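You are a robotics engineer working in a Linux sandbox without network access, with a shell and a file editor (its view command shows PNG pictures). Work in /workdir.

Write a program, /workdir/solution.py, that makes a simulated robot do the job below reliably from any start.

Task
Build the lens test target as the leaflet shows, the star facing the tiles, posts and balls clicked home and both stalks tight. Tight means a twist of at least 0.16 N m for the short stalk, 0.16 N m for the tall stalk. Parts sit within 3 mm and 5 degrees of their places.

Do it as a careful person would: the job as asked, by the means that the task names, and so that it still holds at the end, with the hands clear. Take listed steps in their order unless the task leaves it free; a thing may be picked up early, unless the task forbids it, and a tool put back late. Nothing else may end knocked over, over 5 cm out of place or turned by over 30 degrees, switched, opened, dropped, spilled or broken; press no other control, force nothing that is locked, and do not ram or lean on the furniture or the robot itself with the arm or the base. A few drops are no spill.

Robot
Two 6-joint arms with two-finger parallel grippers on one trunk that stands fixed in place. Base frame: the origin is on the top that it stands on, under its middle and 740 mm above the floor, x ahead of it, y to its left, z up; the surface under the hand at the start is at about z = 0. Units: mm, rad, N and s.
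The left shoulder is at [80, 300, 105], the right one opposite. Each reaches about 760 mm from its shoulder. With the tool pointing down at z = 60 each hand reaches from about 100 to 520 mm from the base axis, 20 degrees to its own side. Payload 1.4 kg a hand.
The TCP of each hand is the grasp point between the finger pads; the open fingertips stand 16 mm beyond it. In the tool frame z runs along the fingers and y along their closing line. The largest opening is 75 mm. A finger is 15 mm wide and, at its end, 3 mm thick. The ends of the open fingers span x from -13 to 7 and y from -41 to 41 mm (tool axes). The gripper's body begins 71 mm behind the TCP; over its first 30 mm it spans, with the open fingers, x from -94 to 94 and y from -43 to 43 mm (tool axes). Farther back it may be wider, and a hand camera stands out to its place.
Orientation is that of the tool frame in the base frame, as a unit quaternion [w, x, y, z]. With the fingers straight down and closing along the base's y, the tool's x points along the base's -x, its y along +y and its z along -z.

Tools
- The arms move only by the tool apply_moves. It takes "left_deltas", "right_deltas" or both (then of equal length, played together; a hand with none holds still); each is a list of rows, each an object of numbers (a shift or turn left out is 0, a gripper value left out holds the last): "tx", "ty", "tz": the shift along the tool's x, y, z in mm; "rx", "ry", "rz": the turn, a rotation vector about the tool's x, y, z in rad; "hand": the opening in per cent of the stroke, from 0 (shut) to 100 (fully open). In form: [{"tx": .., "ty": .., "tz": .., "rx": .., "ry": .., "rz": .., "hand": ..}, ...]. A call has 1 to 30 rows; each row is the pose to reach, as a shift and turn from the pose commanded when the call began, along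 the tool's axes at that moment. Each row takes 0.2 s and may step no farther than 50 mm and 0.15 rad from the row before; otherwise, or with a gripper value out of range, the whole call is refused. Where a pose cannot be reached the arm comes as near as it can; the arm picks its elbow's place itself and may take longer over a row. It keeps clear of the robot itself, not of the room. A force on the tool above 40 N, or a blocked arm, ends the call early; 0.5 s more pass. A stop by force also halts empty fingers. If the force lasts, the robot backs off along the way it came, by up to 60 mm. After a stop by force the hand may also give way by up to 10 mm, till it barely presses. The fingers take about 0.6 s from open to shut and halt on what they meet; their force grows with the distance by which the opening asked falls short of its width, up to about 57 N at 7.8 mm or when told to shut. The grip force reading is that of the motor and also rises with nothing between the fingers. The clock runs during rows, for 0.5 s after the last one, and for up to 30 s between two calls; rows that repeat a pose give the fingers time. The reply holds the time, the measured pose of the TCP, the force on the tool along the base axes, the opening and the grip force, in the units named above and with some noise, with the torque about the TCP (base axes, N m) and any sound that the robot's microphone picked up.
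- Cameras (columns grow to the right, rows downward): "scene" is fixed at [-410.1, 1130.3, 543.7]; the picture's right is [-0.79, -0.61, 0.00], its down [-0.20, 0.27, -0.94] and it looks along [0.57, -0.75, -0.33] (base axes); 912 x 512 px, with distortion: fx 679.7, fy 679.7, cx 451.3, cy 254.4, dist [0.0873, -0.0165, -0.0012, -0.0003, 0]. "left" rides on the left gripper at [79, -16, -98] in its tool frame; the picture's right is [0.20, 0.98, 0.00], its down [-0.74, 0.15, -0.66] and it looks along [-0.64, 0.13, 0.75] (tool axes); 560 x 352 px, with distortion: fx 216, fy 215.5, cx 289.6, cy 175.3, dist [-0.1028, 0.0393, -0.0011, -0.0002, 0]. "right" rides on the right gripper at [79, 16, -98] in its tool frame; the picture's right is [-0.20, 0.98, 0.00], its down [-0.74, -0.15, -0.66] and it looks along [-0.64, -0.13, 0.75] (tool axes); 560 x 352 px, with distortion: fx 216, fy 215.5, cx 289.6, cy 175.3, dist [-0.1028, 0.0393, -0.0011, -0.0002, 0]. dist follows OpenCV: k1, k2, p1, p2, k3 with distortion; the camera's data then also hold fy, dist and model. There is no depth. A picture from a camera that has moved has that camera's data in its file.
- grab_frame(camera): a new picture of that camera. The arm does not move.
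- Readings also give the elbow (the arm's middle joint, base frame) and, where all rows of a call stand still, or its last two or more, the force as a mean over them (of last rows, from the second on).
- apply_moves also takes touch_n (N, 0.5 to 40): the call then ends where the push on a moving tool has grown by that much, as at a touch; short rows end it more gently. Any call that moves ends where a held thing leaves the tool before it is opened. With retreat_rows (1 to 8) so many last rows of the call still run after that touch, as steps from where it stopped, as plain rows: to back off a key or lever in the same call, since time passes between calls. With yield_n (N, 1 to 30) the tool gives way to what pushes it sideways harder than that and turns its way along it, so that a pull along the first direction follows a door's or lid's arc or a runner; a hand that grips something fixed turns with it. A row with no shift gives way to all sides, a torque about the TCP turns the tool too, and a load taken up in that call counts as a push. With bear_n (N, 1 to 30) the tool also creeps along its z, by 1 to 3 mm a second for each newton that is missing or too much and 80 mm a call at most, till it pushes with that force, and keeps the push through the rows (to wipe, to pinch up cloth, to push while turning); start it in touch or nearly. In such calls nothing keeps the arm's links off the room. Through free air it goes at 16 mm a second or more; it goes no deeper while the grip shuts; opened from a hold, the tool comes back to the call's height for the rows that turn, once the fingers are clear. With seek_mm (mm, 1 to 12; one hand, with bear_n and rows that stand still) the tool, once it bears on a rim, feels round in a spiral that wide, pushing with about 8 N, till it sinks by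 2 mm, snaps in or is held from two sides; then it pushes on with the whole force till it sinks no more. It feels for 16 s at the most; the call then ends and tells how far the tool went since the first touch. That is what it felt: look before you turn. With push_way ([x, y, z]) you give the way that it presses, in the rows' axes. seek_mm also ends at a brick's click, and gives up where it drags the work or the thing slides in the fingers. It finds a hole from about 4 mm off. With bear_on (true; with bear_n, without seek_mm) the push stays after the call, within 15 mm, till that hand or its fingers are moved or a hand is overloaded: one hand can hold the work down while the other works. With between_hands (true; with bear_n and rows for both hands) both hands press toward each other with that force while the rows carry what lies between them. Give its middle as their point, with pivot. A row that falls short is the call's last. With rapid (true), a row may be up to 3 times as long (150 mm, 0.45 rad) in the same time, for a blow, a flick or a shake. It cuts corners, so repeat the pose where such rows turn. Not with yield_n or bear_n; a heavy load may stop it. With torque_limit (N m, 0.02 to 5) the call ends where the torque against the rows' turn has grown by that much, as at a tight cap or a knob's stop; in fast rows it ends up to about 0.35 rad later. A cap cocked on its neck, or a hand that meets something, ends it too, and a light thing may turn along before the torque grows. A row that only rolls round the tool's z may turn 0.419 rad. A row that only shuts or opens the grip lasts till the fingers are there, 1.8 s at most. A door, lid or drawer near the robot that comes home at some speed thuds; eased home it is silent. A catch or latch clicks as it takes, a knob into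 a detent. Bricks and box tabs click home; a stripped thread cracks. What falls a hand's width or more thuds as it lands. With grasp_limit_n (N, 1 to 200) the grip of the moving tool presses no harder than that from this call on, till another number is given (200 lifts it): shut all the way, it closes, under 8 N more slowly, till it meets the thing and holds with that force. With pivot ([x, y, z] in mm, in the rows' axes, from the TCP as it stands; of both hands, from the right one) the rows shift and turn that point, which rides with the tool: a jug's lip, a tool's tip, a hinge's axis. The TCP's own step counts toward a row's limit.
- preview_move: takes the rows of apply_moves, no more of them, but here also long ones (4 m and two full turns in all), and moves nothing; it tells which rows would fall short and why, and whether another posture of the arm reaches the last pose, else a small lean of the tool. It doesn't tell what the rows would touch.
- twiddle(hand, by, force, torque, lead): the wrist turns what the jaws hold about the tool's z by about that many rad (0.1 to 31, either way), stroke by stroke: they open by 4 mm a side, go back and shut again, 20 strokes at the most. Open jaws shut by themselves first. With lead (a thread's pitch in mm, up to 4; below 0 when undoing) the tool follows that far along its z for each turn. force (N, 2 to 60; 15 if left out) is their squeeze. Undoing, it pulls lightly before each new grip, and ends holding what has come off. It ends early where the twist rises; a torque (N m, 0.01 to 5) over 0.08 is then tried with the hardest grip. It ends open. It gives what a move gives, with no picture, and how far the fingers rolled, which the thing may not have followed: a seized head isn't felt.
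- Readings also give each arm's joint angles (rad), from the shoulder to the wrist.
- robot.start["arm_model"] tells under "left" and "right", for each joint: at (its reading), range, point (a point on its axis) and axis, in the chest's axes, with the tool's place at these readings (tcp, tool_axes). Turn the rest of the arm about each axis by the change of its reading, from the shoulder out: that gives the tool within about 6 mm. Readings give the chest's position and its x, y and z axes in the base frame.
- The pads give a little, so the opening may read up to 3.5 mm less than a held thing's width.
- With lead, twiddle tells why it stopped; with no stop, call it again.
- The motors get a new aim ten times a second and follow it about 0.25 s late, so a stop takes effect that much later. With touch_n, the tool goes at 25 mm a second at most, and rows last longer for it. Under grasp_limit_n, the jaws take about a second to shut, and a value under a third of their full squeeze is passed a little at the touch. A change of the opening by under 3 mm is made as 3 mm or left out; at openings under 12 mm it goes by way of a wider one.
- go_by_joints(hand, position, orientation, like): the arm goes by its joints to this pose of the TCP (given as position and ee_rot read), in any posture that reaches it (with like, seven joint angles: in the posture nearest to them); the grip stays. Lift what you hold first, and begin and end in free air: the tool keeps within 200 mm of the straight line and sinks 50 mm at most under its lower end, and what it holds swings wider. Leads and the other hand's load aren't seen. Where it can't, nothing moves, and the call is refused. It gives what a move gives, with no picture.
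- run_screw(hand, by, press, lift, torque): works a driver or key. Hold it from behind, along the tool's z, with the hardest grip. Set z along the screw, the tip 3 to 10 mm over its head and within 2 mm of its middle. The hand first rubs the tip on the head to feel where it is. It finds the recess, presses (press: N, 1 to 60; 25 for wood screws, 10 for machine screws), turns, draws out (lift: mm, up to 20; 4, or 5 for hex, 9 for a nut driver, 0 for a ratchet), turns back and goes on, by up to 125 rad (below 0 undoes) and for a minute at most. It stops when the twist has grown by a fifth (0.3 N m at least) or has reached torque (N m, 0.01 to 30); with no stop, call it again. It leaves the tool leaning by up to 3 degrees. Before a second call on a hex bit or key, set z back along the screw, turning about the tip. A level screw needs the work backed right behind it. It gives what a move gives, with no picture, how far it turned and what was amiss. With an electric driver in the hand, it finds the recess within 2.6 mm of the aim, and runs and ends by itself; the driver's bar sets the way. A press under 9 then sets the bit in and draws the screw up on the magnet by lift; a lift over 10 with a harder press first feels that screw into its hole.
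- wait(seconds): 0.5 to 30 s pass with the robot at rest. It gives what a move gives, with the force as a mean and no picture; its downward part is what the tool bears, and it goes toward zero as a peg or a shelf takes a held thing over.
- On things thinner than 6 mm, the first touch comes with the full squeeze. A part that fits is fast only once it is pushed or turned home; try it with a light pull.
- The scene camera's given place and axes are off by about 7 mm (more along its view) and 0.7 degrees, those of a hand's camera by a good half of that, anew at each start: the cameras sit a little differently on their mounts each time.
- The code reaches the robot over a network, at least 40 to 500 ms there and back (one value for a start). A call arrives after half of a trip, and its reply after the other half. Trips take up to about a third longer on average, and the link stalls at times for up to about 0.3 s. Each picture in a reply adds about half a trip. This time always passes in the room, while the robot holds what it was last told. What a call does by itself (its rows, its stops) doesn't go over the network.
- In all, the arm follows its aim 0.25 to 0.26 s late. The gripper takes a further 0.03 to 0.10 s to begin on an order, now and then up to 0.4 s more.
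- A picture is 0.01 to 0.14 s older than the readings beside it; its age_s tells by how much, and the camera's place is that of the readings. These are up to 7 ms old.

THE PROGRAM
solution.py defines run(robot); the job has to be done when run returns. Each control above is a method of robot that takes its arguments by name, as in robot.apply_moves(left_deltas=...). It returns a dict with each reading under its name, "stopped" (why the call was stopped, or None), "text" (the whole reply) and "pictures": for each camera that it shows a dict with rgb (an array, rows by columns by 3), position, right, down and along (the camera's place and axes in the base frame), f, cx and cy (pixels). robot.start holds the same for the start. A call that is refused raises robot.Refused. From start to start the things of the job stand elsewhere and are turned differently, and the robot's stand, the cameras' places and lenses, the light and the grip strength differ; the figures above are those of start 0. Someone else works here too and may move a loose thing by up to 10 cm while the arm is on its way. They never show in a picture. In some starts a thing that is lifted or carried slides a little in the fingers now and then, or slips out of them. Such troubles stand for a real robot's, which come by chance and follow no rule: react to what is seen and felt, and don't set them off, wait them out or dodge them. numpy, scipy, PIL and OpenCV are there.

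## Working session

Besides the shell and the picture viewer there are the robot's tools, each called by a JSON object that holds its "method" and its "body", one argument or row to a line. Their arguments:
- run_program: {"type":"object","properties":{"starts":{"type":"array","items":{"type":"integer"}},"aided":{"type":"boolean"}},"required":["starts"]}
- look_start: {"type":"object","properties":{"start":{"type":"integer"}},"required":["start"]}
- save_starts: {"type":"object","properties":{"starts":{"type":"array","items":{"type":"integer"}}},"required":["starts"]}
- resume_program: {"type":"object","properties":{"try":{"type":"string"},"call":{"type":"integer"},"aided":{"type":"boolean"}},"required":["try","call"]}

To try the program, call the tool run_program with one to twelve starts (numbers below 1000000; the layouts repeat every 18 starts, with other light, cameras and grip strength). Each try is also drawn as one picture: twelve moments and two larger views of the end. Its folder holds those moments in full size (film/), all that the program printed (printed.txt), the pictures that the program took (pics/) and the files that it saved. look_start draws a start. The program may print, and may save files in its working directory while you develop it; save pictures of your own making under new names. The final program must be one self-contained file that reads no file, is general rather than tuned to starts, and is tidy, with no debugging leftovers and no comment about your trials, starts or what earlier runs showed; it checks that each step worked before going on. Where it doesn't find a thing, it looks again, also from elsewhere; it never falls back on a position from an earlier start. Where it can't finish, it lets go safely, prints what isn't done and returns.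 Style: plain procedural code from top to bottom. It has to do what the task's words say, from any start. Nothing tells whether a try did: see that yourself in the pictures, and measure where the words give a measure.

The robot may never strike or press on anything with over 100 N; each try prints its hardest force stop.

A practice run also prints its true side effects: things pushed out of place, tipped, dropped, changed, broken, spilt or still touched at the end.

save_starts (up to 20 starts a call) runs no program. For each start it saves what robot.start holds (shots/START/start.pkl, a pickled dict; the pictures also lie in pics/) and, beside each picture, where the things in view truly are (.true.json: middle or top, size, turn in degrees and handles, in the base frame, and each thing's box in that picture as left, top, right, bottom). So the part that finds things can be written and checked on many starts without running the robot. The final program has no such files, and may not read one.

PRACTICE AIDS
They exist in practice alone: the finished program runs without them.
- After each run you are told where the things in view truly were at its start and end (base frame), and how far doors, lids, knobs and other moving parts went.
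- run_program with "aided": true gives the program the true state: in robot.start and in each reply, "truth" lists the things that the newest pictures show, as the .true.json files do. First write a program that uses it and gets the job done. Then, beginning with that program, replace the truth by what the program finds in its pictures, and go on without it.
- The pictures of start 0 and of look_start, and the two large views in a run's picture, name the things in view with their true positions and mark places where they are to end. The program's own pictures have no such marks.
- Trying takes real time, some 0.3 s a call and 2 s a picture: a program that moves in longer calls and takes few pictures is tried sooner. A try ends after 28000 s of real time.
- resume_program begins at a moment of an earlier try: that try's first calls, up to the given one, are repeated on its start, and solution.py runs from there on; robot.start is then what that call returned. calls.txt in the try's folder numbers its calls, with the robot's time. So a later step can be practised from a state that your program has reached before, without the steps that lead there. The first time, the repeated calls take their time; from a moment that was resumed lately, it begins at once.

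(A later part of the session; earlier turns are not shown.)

```bash
cd /workdir; ls; wc -l src/*; cat src/55_clearance.py src/80_plan.py
```

```text
dev
pics
runs
shots
solution.py
src
src_028
src_030
src_032
src_033
src_034
src_bak1
start0
survey.py
   207 src/10_geometry.py
   145 src/20_solids.py
    34 src/30_shapes.py
   100 src/32_parts.py
   138 src/40_vision.py
    25 src/50_calibration.py
   114 src/55_clearance.py
   223 src/60_motion.py
   107 src/70_survey.py
   152 src/72_base.py
   183 src/74_search.py
   131 src/76_find.py
   249 src/80_plan.py
   114 src/82_hold.py
   122 src/84_take.py
   205 src/86_put.py
    99 src/88_finish.py
   106 src/90_run.py
  2454 total


# ---------------------------------------------------------------- keeping clear

def finger_spheres():
    spheres = []
    for z in (14, 8, 1, -6, -13, -22, -32, -43, -54, -65):
        back, outer = 0.884 * z - 19.8, np.interp(z, (-54, -12, 15), (25.2, 7.5, 2.7))
        for x in np.linspace(6, back, 2 + int(-back / 14)):
            spheres += [(x, y, z, np.interp(z, (-50, 0), (3.5, 1))) for y in (0, outer)]
    return np.array(spheres)


FINGER_SPHERES = finger_spheres()
BODY_SPHERES = np.array([(x, y, z, 11) for x in (-1, -22, -44, -66, -85) for y in (-36, -18, 0, 18, 36) for z in (-75,)]
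                        + [(x, y, -90, 14) for x in (-14, -76) for y in (-32, 0, 32)]
                        + [(-44, 0, z, 36) for z in (-110, -140, -170)]
                        + [(x, 0, z, 15) for x, z in ((0, -130), (22, -125), (44, -118), (62, -112))], float)
PEDESTAL = shape([drum([(0, 45), (135, 45)]),
                  solid(np.vstack([oblong(0, 0, z, 84, 214) for z in (0, 8)] + [ring(45, 75, count=8)]), spacing=500)])
# The robot is apt to halt a hand that comes into this zone round a pedestal.
KEEP_OFF = shape([drum([(20, 76), (90, 76)]), block((-46, 46), (-111, 111), (25, 66), spacing=500)])
POLE = shape([drum([(0, 52), (75, 52)]), solid(np.vstack([ring(30, 70, count=8), ring(30, 900, (-120, 0), 8)]), spacing=500)])


def hand_spheres(hand, width, load=None):
    """Rows of centre and radius that cover the gripper and its load (a shape and its pose), in the tool frame."""
    finger = FINGER_SPHERES + [0, width / 2, 0, 0]
    spheres = [finger, finger * [1, -1, 1, 1], BODY_SPHERES, [(84, -16 * SIDE[hand], -105, 24)]]
    return np.vstack(spheres + ([] if load is None else [part_spheres(*load)]))


def part_spheres(form, at):
    cells = np.unique(np.floor(form.point / 9 + 0.01), axis=0, return_index=True)[1]
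    spheres = np.vstack([np.c_[form.point, form.bevel][cells]] + [np.r_[s.corners[0], s.bevel] for s in form.solids if s.ball])
    return np.c_[carry(at, spheres[:, :3]), spheres[:, 3]]


LINK_RADII = np.array([44, 44, 50, 46, 40, 36, 36, 36, 40, 36, 38])
# The robot halts an arm that comes about this near to the other one.
BERTH = 35.0


def link_centres(hand, joints):
    """The centres of spheres that cover the upper arm, the cranked forearm and the motor that stands out from the wrist."""
    _, points, axes = arm_chain(hand, joints)
    shoulder, elbow, knuckle, wrist = (points[..., index:index + 1, :] for index in range(1, 5))
    crank, shares = np.cross(unit(knuckle - elbow), axes[..., 2:3, :]), np.linspace(0.05, 1, 6)[:, None]
    return np.concatenate([shoulder + (elbow - shoulder) * [[0.5], [0.75], [1]],
                           elbow + (knuckle - elbow) * shares + 58 * crank * (1 - shares),
                           wrist + (knuckle - wrist) * [[0.5], [0]] + axes[..., 4:5, :] * [[35], [58]]], -2)


def distances(form, points, far):
    """How far points in a shape's frame lie outside it, up to far."""
    result = np.full(len(points), float(far))
    near = np.flatnonzero(((points > form.low - far) & (points < form.high + far)).all(1))
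    for piece in form.solids if len(near) else ():
        close = near[((points[near] > piece.low - far) & (points[near] < piece.high + far)).all(1)]
        if piece.ball:
            outside = np.linalg.norm(points[close] - piece.corners[0], axis=1) - piece.bevel
        else:
            outside = (points[close] @ piece.planes[:, :3].T + piece.planes[:, 3]).max(1)
        result[close] = np.minimum(result[close], outside)
    return result


def room(centres, radii, obstacles, enough=25):
    """The least gap between each set of spheres and the obstacles (pairs of shape and pose), up to enough."""
    flat, far = centres.reshape(-1, 3), enough + radii.max()
    least = np.full(len(flat), float(far))
    middle = (flat.min(0) + flat.max(0)) / 2
    spread = np.linalg.norm(flat.max(0) - middle)
    for form, at in obstacles:
        if np.linalg.norm(carry(at, form.centre) - middle) < spread + form.radius + far:
            least = np.minimum(least, distances(form, carry(inverse(at), flat), far))
    return np.minimum((least.reshape(centres.shape[:-1]) - radii).min(-1), enough)


def arm_room(arm, joints, spheres, obstacles, enough=25):
    """The least gap that the arm and the spheres on its tool keep from the obstacles and from the upper arm."""
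    tool, points, _ = arm_chain(arm.name, joints)
    upper = unit(points[..., 2:3, :] - points[..., 1:2, :])
    away = carry(tool, spheres[:, :3]) - points[..., 1:2, :]
    away -= upper * np.clip((away * upper).sum(-1, keepdims=True), 0, 264)
    own = (np.linalg.norm(away, axis=-1) - spheres[:, 3] - 45).min(-1)
    hand = room(carry(true_tool(arm, joints), spheres[:, :3]), spheres[:, 3], obstacles, enough)
    return np.minimum(np.minimum(own, hand), room(link_centres(arm.name, joints), LINK_RADII, obstacles, enough))


def tool_now(arm):
    return true_tool(arm, arm.joints, arm.play)


def held_pose(arm):
    return tool_now(arm) @ arm.grasp


def arm_shapes(arm, berth=0):
    """An arm as pairs of shape and pose: its links, then its gripper. All but the fingers is grown by the berth."""
    wrist = np.array([(-44, 0, -165, 44), (-44, 0, -115, 46), (0, 0, -128, 18), (35, 0, -122, 20), (84, -16 * SIDE[arm.name], -105, 30)])
    links = [globe(centre, radius + berth) for centre, radius in zip(link_centres(arm.name, arm.joints), LINK_RADII)]
    gripper = fingers(arm.name, arm.width).solids + [globe(sphere[:3], sphere[3] + berth) for sphere in wrist]
    return [(shape(links), np.eye(4)), (shape(gripper), tool_now(arm))]


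def loose_things(world, without=None):
    return [(part.form, part.at) for part in world.parts if part.at is not None and part is not without]


def obstacles_for(world, arm, without=None):
    other = world.arms[OTHER[arm.name]]
    load = [(other.load.form, held_pose(other))] if other.load and other.load is not without else []
    return world.floors + world.fixtures + loose_things(world, without) + load + arm_shapes(other)
# ---------------------------------------------------------------- choosing grips

# For each kind of part: how far above its seat it first meets the base or what stands on it.
ENTRY = {"tile": POCKET, "post": SOCKET_HEIGHT, "chart": POST_HEIGHT - GROOVE_FOOT, "rail": 13, "ramp": POCKET,
         "stalk": STUD_HEIGHT, "ball": 9}
HOVER, LIFT, STANDOFF = 12.0, 25.0, 40.0
LOOSE_GAP, WIDE_GAP, NARROW_GAP, RELEASE_GAP = 22.0, 16.0, 8.0, 7.0
CHART_DROPS = (0, 15, 30, 45)


def pinches(azimuths, width, points, pitches, cost=0.0):
    """Grips that close across z on each point (x, y, z, how far along the fingers it lies, cost).
    At azimuth 0 they close along y; the fingers are pitched from straight down by each angle."""
    grips = []
    for azimuth, point, pitch, flip in itertools.product(azimuths, points, pitches, (0, np.pi)):
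        rot = turn(azimuth * DEG * EZ) @ turn(pitch * DEG * EY) @ DOWN @ turn(flip * EZ)
        grips.append((pose(point[:3], rot) @ pose([1, 0, -point[3]]), width, cost + point[4] + (pitch / 70) ** 2))
    return grips


def grip_list(part):
    steep = range(-90, 91, 15)
    if part.kind == "tile":
        return pinches((0, 90), 27.9, [(0, 0, 14.5, 11, 0), (0, 0, 12.5, 11, 0.3), (0, 0, 16, 10.5, 0.3)], range(-40, 41, 10))
    if part.kind == "post":
        points = [(0, 0, z, 3, cost) for z, cost in ((108, 0.3), (90, 0), (70, 0), (50, 0))]
        return pinches((0,), 19.8, points, steep, 0.2) + pinches((90,), 16, points, steep)
    if part.kind == "chart":
        points = [(0, y, z, 5, (y / 70) ** 2 + (90 - z) / 80) for y in range(-66, 67, 22) for z in (90, 70, 50, 25)]
        return pinches((90,), 4, points, range(-110, 111, 10))
    if part.kind == "rail":
        points = [(0, y, z, 11, (y / 50) ** 2 + (z - 7) / 4) for y in range(-66, 67, 22) for z in (7, 9.5)]
        return pinches((90,), 20, points, range(-70, 71, 10))
    if part.kind == "ramp":
        return pinches((0,), 35.8, [(10, 0, 28, 5, 0), (25, 0, 38, 5, 0.2), (-5, 0, 22, 7, 0.3)], range(-75, 76, 15))
    if part.kind == "stalk":
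        top, across = part.form.high[2] - 9, [side * angle for side in (1, -1) for angle in range(30, 141, 10)]
        return (pinches((0, 90), 12.9, [(0, 0, z, 5, abs(top - 13 - z) / 30) for z in np.arange(top - 13, 31, -15)], (0,))
                + pinches((0,), 12.9, [(0, 0, z, along, (along - 8) / 8) for z in (29, top - 9) for along in (8, 11.5)], across)
                + pinches((0,), FOOT_WIDTH, [(0, 0, 7, 7, 0)], across))
    return pinches((0,), 37.9, [(0, 0, BALL_MIDDLE, 4, 0), (0, 0, BALL_MIDDLE, 9, 0.3)], range(-90, 91, 10))


def grips_of(part):
    """The part's grips as arrays: tool pose in the part's frame, width and cost."""
    if not hasattr(part, "grips"):
        at, width, cost = (np.array(column) for column in zip(*grip_list(part)))
        keep = room(carry(at, BODY_SPHERES[:, :3]), BODY_SPHERES[:, 3], [(part.form, np.eye(4))]) > 8
        part.grips = Record(at=at[keep], width=width[keep], cost=cost[keep], ease=0.0)
    return part.grips


def backed(tool, distance):
    return tool @ pose(-distance * EZ)


def turned_alike(part, at):
    """The poses in which the part fills the same place."""
    return at @ spin(EZ, np.arange(part.turns) * 2 * np.pi / part.turns)


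def strain(world, arm, part, stations, openings, ease=0.0):
    """The cost of visiting each row of tool poses at its opening; inf where that is impossible.
    With ease, so many mm less room are asked for."""
    joints, margin = joints_for(arm, stations)
    margin = margin.min(1)
    cost = np.where(margin > 0.04 - 0.015 * ease, 3 * np.clip(1 - margin / 0.25, 0, 1) ** 2, np.inf)
    others = obstacles_for(world, arm, part)[len(world.floors):]
    zones = [(KEEP_OFF, pose(arm_foot(hand))) for hand in SIDE] + arm_shapes(world.arms[OTHER[arm.name]], BERTH)

    def batches():
        for opening in np.unique(openings):
            rows = np.flatnonzero(np.isfinite(cost) & (openings == opening))
            for first in range(0, len(rows), 100):
                yield rows[first:first + 100], hand_spheres(arm.name, opening)

    for rows, spheres in batches():
        low = room(carry(stations[rows, 0], spheres[:, :3]), spheres[:, 3] + 7 * (spheres[:, 3] > 10), world.floors, 4)
        cost[rows] += np.where(low > 0.3 - ease, 0.8 * (1 - low / 4) ** 2, np.inf)
    for rows, spheres in batches():
        side = arm_room(arm, joints[rows], spheres, others, 12).min(1)
        cost[rows] += np.where(side > 1 - ease / 2, 4 * (1 - side / 12) ** 3, np.inf)
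        cost[rows] -= room(carry(stations[rows], spheres[:, :3]), spheres[:, 3], zones, 0).min(1).clip(-12) / 2
    return cost


def cheapest(costs, poses):
    """For each grip, the least of its costs over several poses, and that pose."""
    best = costs.argmin(0)
    return costs[best, np.arange(costs.shape[1])], poses[best]


def pick_poses(world, part, at, loosely):
    """The poses that grips may assume for a part that lies so, and their costs. Closing fingers true up a slight twist."""
    if part.form.round_z and tilt(at) < 0.3:
        return turned_alike(part, at)[::2], 0
    if part.form.round_z:
        at = at @ spin(EZ, np.arctan2(-at[2, 1], -at[2, 0]))
    if part.kind == "chart":
        return at @ spin(EY, np.array([0, -2, -4]) * DEG), np.array([0, 0.5, 1.5])
    if not loosely:
        return at[None], 0
    twists = unit(world.dice.normal(size=(80, 3))) * np.linspace(0.1, 0.6, 80)[:, None]
    return at @ pose(part.form.centre, turn(twists)) @ pose(-part.form.centre), 20 * (twists ** 2).sum(1)


def pick_costs(world, arm, part, at, spare, loosely=False):
    """For each grip: the cost of taking the part with the fingers so much wider than it, and the pose that this assumes."""
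    grips, (poses, extra) = grips_of(part), pick_poses(world, part, at, loosely)
    tools = (poses[:, None] @ grips.at).reshape(-1, 4, 4)
    stations = np.stack([tools, backed(tools, 15), backed(tools, STANDOFF), shifted(tools, LIFT * EZ)], 1)
    costs = strain(world, arm, part, stations, np.tile(grips.width + spare, len(poses)))
    costs += 6 * tools[:, 2, 1] ** 2 + 0.5 * (1 + tools[:, 2, 2]) + (spare < WIDE_GAP)
    for hand, tool in part.shunned:
        costs += 4 * (hand == arm.name) * np.exp(-((gap(tools, tool) / [40, 40, 40, 0.4, 0.4, 0.4]) ** 2).sum(1))
    return cheapest(costs.reshape(len(poses), -1) + np.reshape(extra, (-1, 1)), poses)


def put_costs(world, arm, part, grips, poses, hover):
    """For each of the poses and each grip: the cost of lowering the part there from so high, and leaving it."""
    tools = (poses[:, None] @ grips.at).reshape(-1, 4, 4)
    hover = np.repeat(hover * np.ones(len(poses)), len(grips.at))[:, None] * EZ
    stations = np.stack([tools, shifted(tools, hover / 2), shifted(tools, hover), backed(tools, 30)], 1)
    return strain(world, arm, part, stations, np.tile(grips.width + RELEASE_GAP, len(poses)), grips.ease).reshape(len(poses), -1)


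def seat_costs(world, arm, part, grips):
    """For each grip: the cost of seating the part, and the pose in which it is let go.
    A stalk also needs room to turn, and a ball's neck should be in the camera's clear sight."""
    seats, drops = turned_alike(part, world.base @ part.seat), np.array(CHART_DROPS if part.kind == "chart" else [0])
    seats = shifted(seats, drops[:, None] * EZ)
    usable = (grips.at[:, 2, 2] < -0.99) | (part.kind != "stalk")
    costs = np.full((len(seats), len(usable)), np.inf)
    if usable.any():
        chosen = Record(at=grips.at[usable], width=grips.width[usable], ease=grips.ease)
        costs[:, usable] = put_costs(world, arm, part, chosen, seats, ENTRY[part.kind] + HOVER - drops)
    if part.kind == "stalk":
        costs = costs + sum(np.roll(costs, turns, 0).clip(0, 2) for turns in (1, 2, 3))
    if part.kind == "ball":
        cameras = carry(seats[:, None] @ grips.at, arm.mount[:3, 3])[..., None, :]
        sights = cameras + np.linspace(0, 0.7, 6)[:, None] * (seats[0, :3, 3] + HOVER * EZ - cameras)
        costs = costs + 3 - room(sights, np.linspace(35, 8, 6), loose_things(world, part), 9).clip(0) / 3
    return cheapest(costs + drops[:, None] / 12 + grips.cost, seats)


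def free_spots(world, part, rest):
    """Poses on the open mat or table in which the part could be put down, in random order."""
    others, lying = world.fixtures + known_things(world, part), resting(part.form, rest)
    for _ in range(1500):
        place = np.r_[world.dice.uniform((150, -450), (480, 450)), 0]
        at = pose(place + floor_at(world, place) * EZ, turn(world.dice.uniform(0, 2 * np.pi) * EZ)) @ lying
        spheres = part_spheres(part.form, at)
        round_it = (spheres[:, None, :3] + ring(8, 0, count=4)).reshape(-1, 3)
        if np.ptp(floor_at(world, round_it)) == 0 and room(spheres[None, :, :3], spheres[:, 3], others)[0] > 20:
            yield at


def standoff(part, grip):
    """How far a hand has to draw back from a grip to be clear of the part."""
    backs = np.arange(STANDOFF, 131, 10)
    fingertips = carry(backed(grip, backs[:, None]), FINGER_SPHERES[:, :3])
    return backs[np.argmax(room(fingertips, FINGER_SPHERES[:, 3], [(part.form, np.eye(4))], 12))]


def hands_apart(arms, grips, widths):
    """The gap between two hands at two grips of a part, also while they come and go."""
    hands = [hand_spheres(arm.name, width + WIDE_GAP) for arm, width in zip(arms, widths)]
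    near, far = ([carry(backed(grip, back), hand[:, :3]) for hand, grip in zip(hands, grips)] for back in (0, 25))
    return min((cdist(one, two) - hands[0][:, 3:] - hands[1][:, 3]).min() for one, two in (near, (near[0], far[1]), (far[0], near[1])))


def meeting(world, part, arms, grips):
    """A pose in the air in which one hand can pass the part on to the other, and its cost."""
    places = world.dice.uniform((200, -150, 170), (400, 150, 330), (4000, 3))
    poses = pose(places, Rotation.random(len(places), random_state=world.dice).as_matrix()) @ pose(-part.form.centre)
    solved = [joints_for(arm, np.stack([poses @ grip, backed(poses @ grip, standoff(part, grip))], 1)) for arm, grip in zip(arms, grips)]
    margin = np.min([margins.min(1) for _, margins in solved], 0)
    for index in np.argsort(-margin)[:min(12, (margin > 0.1).sum())]:
        rows = [joints[index] for joints, _ in solved]
        gaps = [arm_room(arm, joints, hand_spheres(arm.name, 40, (part.form, inverse(grip))), obstacles_for(world, arm, part)[:-2])
                for arm, joints, grip in zip(arms, rows, grips)]
        if np.min(gaps) >= 25 and cdist(*[link_centres(arm.name, joints[0]) for arm, joints in zip(arms, rows)]).min() > 150:
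            return 3 * np.clip(1 - margin[index] / 0.25, 0, 1) ** 2, poses[index]
    return np.inf, None


def best_meeting(world, part, giver, firsts, totals, bound):
    """The cheapest hand-over that costs less than a bound, if any. totals: the costs of each first grip with each of the part's."""
    arms, best = (giver, world.arms[OTHER[giver.name]]), Record(cost=bound, at=None)
    tries = 16
    for first, second in zip(*np.unravel_index(np.argsort(totals, None)[:2500], totals.shape)):
        if not totals[first, second] < best.cost or not tries:
            break
        grips = (firsts.at[first], part.grips.at[second])
        clear = hands_apart(arms, grips, (firsts.width[first], part.grips.width[second]))
        if clear > 8:
            cost, at = meeting(world, part, arms, grips)
            cost, tries = cost + totals[first, second] + max(0, 20 - clear) / 6, tries - 1
            if cost < best.cost:
                best = Record(cost=cost, at=at, first=first, second=second)
    return best if best.at is not None else None


def best_way(world, part, loosely):
    """The cheapest way to take a part: straight to its seat, by the other hand, or by a spot on the table."""
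    arms, grips, spares = list(world.arms.values()), grips_of(part), (LOOSE_GAP,) if loosely else (WIDE_GAP, NARROW_GAP)
    picks = [[pick_costs(world, arm, part, part.at, spare, loosely) for spare in spares] for arm in arms]
    costs = np.array([[cost for cost, _ in row] for row in picks])
    takes, seats = costs.min(1), np.array([seat_costs(world, arm, part, grips)[0] for arm in arms])

    def way(cost, which, grip, spot=None, passing=None):
        spare = costs[which, :, grip].argmin()
        twist = inverse(part.at) @ picks[which][spare][1][grip]
        return Record(cost=cost, arm=arms[which], grip=twist @ grips.at[grip], width=grips.width[grip],
                      opening=grips.width[grip] + spares[spare], standoff=STANDOFF, spot=spot, passing=passing,
                      grasp=inverse(twist @ grips.at[grip] if part.kind == "ball" else grips.at[grip]))

    def lowest(totals):
        return (totals.min(), *np.unravel_index(totals.argmin(), totals.shape))

    best = way(*lowest(takes + seats))
    for which in range(2) if part.kind not in ("tile", "ball") else ():
        totals = (takes[which] + grips.cost / 2)[:, None] + seats[1 - which] + 3.5
        passing = best_meeting(world, part, arms[which], grips, totals, best.cost)
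        best = way(passing.cost, which, passing.first, passing=passing) if passing else best
    for at in itertools.islice(free_spots(world, part, part.rests[0]), 0 if part.kind == "chart" else 30):
        if best.cost < takes.min() + 6:
            break
        rests = np.array([pick_costs(world, arm, part, at, WIDE_GAP)[0] for arm in arms])
        cost, which, grip = lowest(takes + rests + grips.cost + 4 + (rests + seats).min())
        if cost < best.cost:
            best = way(cost, which, grip, spot=at)
    return best


def at_rest(world):
    """The world as it is when both arms are parked."""
    arms = {hand: Record(**dict(vars(arm), joints=mirrored(hand, PARKED))) for hand, arm in world.arms.items()}
    return Record(**dict(vars(world), arms=arms))


def plan_for(world, part):
    plan = best_way(at_rest(world), part, False)
    if plan.cost > 14 and part.kind not in ("chart", "rail"):
        plan = min(plan, best_way(at_rest(world), part, True), key=lambda way: way.cost)
    if not np.isfinite(plan.cost):
        raise Failed(f"no grip reaches the {part.name}")
    plan.arm = world.arms[plan.arm.name]
    return plan
```

```bash
cd /workdir; cat src/60_motion.py
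```

```text
# ---------------------------------------------------------------- moving

ROW_KEYS = ("tx", "ty", "tz", "rx", "ry", "rz")
STROKE = 75.0
PLAY = 0.002
LONGEST_LEAD = 75.0
# How far each joint's motor and its link give way, in rad for each N m.
MOTOR_GIVE = 1 / np.array([200, 380, 500, 12, 14, 12])
LINK_GIVE = np.array([0.08, 0.08, 0.09, 0.35, 0.6, 0.3]) * DEG
# Joints of the right arm (the left mirrors them) that keep it out of the way, and that hold its hand high over its side.
PARKED = np.array([-1.2, -0.6, 2.0, 1.2, 0.0, 0.0])
RAISED = np.array([0.1, -0.5, 1.8, 1.2, 0.0, 0.0])


def mirrored(hand, joints):
    return joints * np.array([-SIDE[hand], 1, 1, 1, -SIDE[hand], -SIDE[hand]])


def take_up_play(arm, first_joint):
    arm.play = float(np.clip(arm.play + (first_joint - arm.joints[0]) / PLAY, -1, 1))


def note(world, reply):
    """Keeps the readings of a reply."""
    for arm in world.arms.values():
        joints = read_joints(arm.name, reply)
        take_up_play(arm, joints[0])
        arm.joints, arm.width, arm.force = joints, reply[arm.name + "_width"], np.array(reply[arm.name + "_force"])
    world.snaps += "snap" in reply.get("text", "")
    return reply


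def send(world, arm, path, opening=None, start=None, **options):
    """One call that takes the arm through rows of joints. They count from its readings, unless a start is given."""
    local = inverse(arm_chain(arm.name, arm.joints if start is None else start)[0]) @ arm_chain(arm.name, np.asarray(path))[0]
    rows = [dict(zip(ROW_KEYS, step.tolist())) for step in gap(local, np.eye(4))]
    if opening is not None:
        rows = [dict(row, hand=float(np.clip(100 * opening / STROKE, 0, 100))) for row in rows]
    reply = note(world, world.robot.apply_moves(**{arm.name + "_deltas": rows}, **options))
    arm.aim = arm.joints if reply["stopped"] else path[-1]
    for one in world.arms.values():
        if one.load and one.width < one.held_width / 2:
            part, one.load = one.load, None
            part.at, part.last = None, tool_now(one)[:3, 3]
            raise Failed(f"the {part.name} slipped out of the fingers")
    return reply


def glide(world, arm, goal, pace=14, opening=None, **options):
    """Takes the tool straight to a true pose."""
    start = tool_now(arm)
    step = gap(goal, start)
    count = int(max(np.linalg.norm(step[:3]) / pace, np.linalg.norm(step[3:]) / 0.08)) + 1
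    tools = nudge(start, np.linspace(0, 1, count + 1)[1:, None] * step)
    swivel = joints_for(arm, goal, arm.play)[0][0] - arm.joints[0]
    joints, margin = joints_for(arm, tools, np.clip(arm.play + 4 * swivel / PLAY, -1, 1))
    if margin.min() < -0.02 or count > 30:
        raise Failed(f"the {arm.name} arm does not reach there")
    return send(world, arm, joints, opening, **options)


def settle(world, arm, goal, within):
    """Corrects the soft arm until the tool lies so near to a true pose, or till something is in its way."""
    for _ in range(5):
        miss = gap(goal, tool_now(arm))
        trace("  settle", miss[:3], miss[3:] / DEG)  # dev
        if np.linalg.norm(miss * [1, 1, 0.5, 40, 40, 40]) < within or np.linalg.norm(arm.force) > 13:
            return
        glide(world, arm, nudge(tool_now(arm), 0.65 * miss))


def set_fingers(world, arm, opening):
    """Opens or shuts the fingers, and leaves the arm's aim as it is."""
    return send(world, arm, [arm.aim], opening, start=arm.aim)


def drive(world, arm, joints, count):
    """In touch with something: takes the arm's aim to these joints, wherever the tool itself stays."""
    return send(world, arm, np.linspace(arm.aim, joints, count + 1)[1:], start=arm.aim)


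def retrace(world, arm, rows, **options):
    """In touch with something: takes the arm's aim along rows of joints, from the nearest one on."""
    return send(world, arm, rows[np.abs(rows - arm.aim).sum(1).argmin():], start=arm.aim, **options)


def drive_to(world, arm, tool, pace=4):
    """In touch with something: aims the tool at a true pose."""
    joints = joints_for(arm, tool, arm.play)[0]
    step = gap(*arm_chain(arm.name, np.array([joints, arm.aim]))[0])
    return drive(world, arm, joints, min(30, int(max(np.linalg.norm(step[:3]) / pace, np.linalg.norm(step[3:]) / 0.05)) + 1))


def press(world, arm, tool, point, forces):
    """Presses straight down on a point from a tool pose with each of the forces, till something snaps.
    The soft joints are aimed beyond that pose by as much as they give way, so that the tool keeps it."""
    home, snaps = joints_for(arm, tool, arm.play)[0], world.snaps
    held, points, axes = arm_chain(arm.name, home)
    torques, trim = (np.cross(point - points, -EZ) * axes).sum(1) / 1000, np.zeros(6)
    for force in forces:
        wanted = home + force * torques * LINK_GIVE
        aim = wanted + force * torques * MOTOR_GIVE + trim
        if np.linalg.norm(gap(arm_chain(arm.name, aim)[0], held)[:3]) > LONGEST_LEAD:
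            break
        reply = drive(world, arm, aim, 4)
        trim[3:] += (wanted - arm.joints)[3:]
        trace("  press", force, arm.force, "joints off", (arm.joints - wanted) * 1000, "trim", trim[3:] * 1000, "lead", np.linalg.norm(gap(arm_chain(arm.name, aim)[0], held)[:3]))  # dev
        if world.snaps > snaps or reply["stopped"] or np.linalg.norm(arm.force) > 34:
            break


def spaced(arm, curve, pace):
    """Rows along a dense curve of joints that start and end gently; pace is the longest step in mm."""
    tools = arm_chain(arm.name, curve)[0]
    steps = gap(tools[1:], tools[:-1])
    effort = np.max([np.linalg.norm(steps[:, :3], axis=1) / pace, np.linalg.norm(steps[:, 3:], axis=1) / 0.135,
                     np.abs(np.diff(curve, axis=0)).max(1) / 0.2], 0)
    done = np.r_[0, np.cumsum(effort + 1e-9)]
    count = int(np.ceil(done[-1])) + (2 if done[-1] > 1 else 0)
    strides = np.minimum(1, 0.45 * np.minimum(np.arange(count) + 1, count - np.arange(count)))
    while strides.sum() < done[-1] and count > 1:
        strides = np.insert(strides, count // 2, 1)
    marks = np.cumsum(strides) / strides.sum() * done[-1]
    return np.stack([np.interp(marks, done, column) for column in curve.T], -1)


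def follow(world, arm, curve, opening=None, pace=42):
    """Follows a curve of joints through free air."""
    marks = spaced(arm, curve, pace)
    for piece in np.array_split(marks, 1 + (len(marks) - 1) // 22):
        rows = spaced(arm, np.vstack([arm.joints, piece]), pace)
        reply = send(world, arm, rows, opening)
        miss = gap(arm_chain(arm.name, rows[-1])[0], arm_chain(arm.name, arm.joints)[0])
        if reply["stopped"] or np.linalg.norm(miss[:3]) > 20 or np.linalg.norm(miss[3:]) > 0.15:
            arm.balks += 1
            raise NoWay(f"the {arm.name} arm was held up ({reply['stopped'] or 'it fell short'})")


def bezier(corners, count):
    share = np.linspace(0, 1, count)[:, None]
    return np.hstack([(1 - share) ** 3, 3 * share * (1 - share) ** 2, 3 * share ** 2 * (1 - share), share ** 3]) @ corners


def within_range(joints):
    """The nearest joints that keep off their ends and leave the elbow bent."""
    return np.clip(joints, JOINT_LOW + [0.05, 0.05, 0.6, 0.05, 0.05, 0.05], JOINT_HIGH - 0.05)


def displaced(arm, joints, shift):
    return within_range(arm_solve(arm.name, shifted(arm_chain(arm.name, joints)[0], shift))[0])


def way_out(arm, joints, spheres, obstacles):
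    """The direction, from straight up to straight back, in which the hand best gets clear."""
    back = -arm_chain(arm.name, joints)[0][:3, 2]
    ways = unit(np.array([EZ, EZ + back, back]))
    rows = displaced(arm, joints, ways[:, None] * np.array([10, 20, 35, 55])[:, None])
    return ways[np.argmax(arm_room(arm, rows, spheres, obstacles, 16).sum(1) - [0, 0.5, 1])]


def route(world, arm, start, goal, spheres, obstacles):
    """A curve of joints that keeps well clear, but for its ends, or None.
    The best of some arches is bent further at random for as long as it comes too near to something."""
    hazards = (obstacles, arm_shapes(world.arms[OTHER[arm.name]], BERTH))
    first, last = (np.array([arm_room(arm, joints[None], spheres, things) for things in hazards]) for joints in (start, goal))
    leave, arrive = (way_out(arm, joints, spheres, obstacles) for joints in (start, goal))
    arches = [(0, 0, 0.33), (50, 50, 0.2), (90, 90, 0), (160, 160, 0.1), (160, 40, 0), (40, 160, 0), (160, 160, 0), (260, 260, 0)]
    best = Record(cost=np.inf)
    for attempt in range(100):
        if attempt < len(arches):
            rise, fall, share = arches[attempt]
            middle = np.array([displaced(arm, start + share * (goal - start), rise * leave),
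                               displaced(arm, goal + share * (start - goal), fall * arrive)])
        else:
            middle = within_range(best.middle + world.dice.normal(size=(2, 6)) * [1, 1, 1, 1.6, 1.6, 2] * world.dice.uniform(0.02, 0.3))
        curve = bezier(np.vstack([start, middle, goal]), 200)
        rows = spaced(arm, curve, 10)
        ways = np.cumsum(np.linalg.norm(np.diff(arm_chain(arm.name, np.vstack([start, rows]))[0][:, :3, 3], axis=0), axis=1))
        wanted = np.minimum(16, np.minimum(first + 0.15 * ways, last + 0.15 * (ways[-1] - ways)) - 1.5)
        gaps = np.array([arm_room(arm, rows, spheres, things) for things in hazards])
        lacks = np.maximum(wanted - gaps, 0)
        clear = lacks.max() < 6 and (gaps > np.minimum(first, last).clip(None, 5) - 2).all() and np.abs(curve[:, 4]).max() < 1.4
        cost = (lacks ** 2).sum() + 100 * (not clear) + ways[-1] / 100
        if cost < best.cost:
            best = Record(cost=cost, middle=middle, curve=curve if clear else None)
        if clear and not lacks.any():
            return curve
    return best.curve


def get_clear(world, arm, spheres, obstacles):
    """Draws the empty hand out from among things, till these spheres on its tool have room."""
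    way = way_out(arm, arm.joints, hand_spheres(arm.name, arm.width), obstacles)
    rows = displaced(arm, arm.joints, way * np.arange(0, 121, 10)[:, None])
    count = arm_room(arm, rows, spheres, obstacles, 8).argmax()
    if count:
        trace("get clear", count)  # dev
        follow(world, arm, np.vstack([arm.joints, rows[1:count + 1]]))


def travel(world, arm, goal, opening=None):
    """Takes an arm, with what it holds, to these joints round all known things.
    It goes by way of higher poses if need be, or if it was held up the last time."""
    obstacles = obstacles_for(world, arm)
    spheres = hand_spheres(arm.name, opening or arm.width, arm.load and (arm.load.form, arm.grasp))
    if arm.load is None:
        get_clear(world, arm, spheres, obstacles)
    ends = [displaced(arm, joints, 70 * way_out(arm, joints, spheres, obstacles)) for joints in (arm.joints, goal)]
    for stops in (2 * [[], ends, [mirrored(arm.name, RAISED)]])[arm.balks % 3:][:3]:
        curves = []
        for start, end in itertools.pairwise([arm.joints, *stops, goal]):
            curves.append(route(world, arm, start, end, spheres, obstacles))
            if curves[-1] is None:
                break
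        else:
            trace("travel", arm.name, len(stops)) if stops else None  # dev
            for curve in curves:
                follow(world, arm, curve, opening, 34 if arm.load else 42)
            arm.balks = 0
            return
    raise NoWay(f"there is no clear way for the {arm.name} arm")
```

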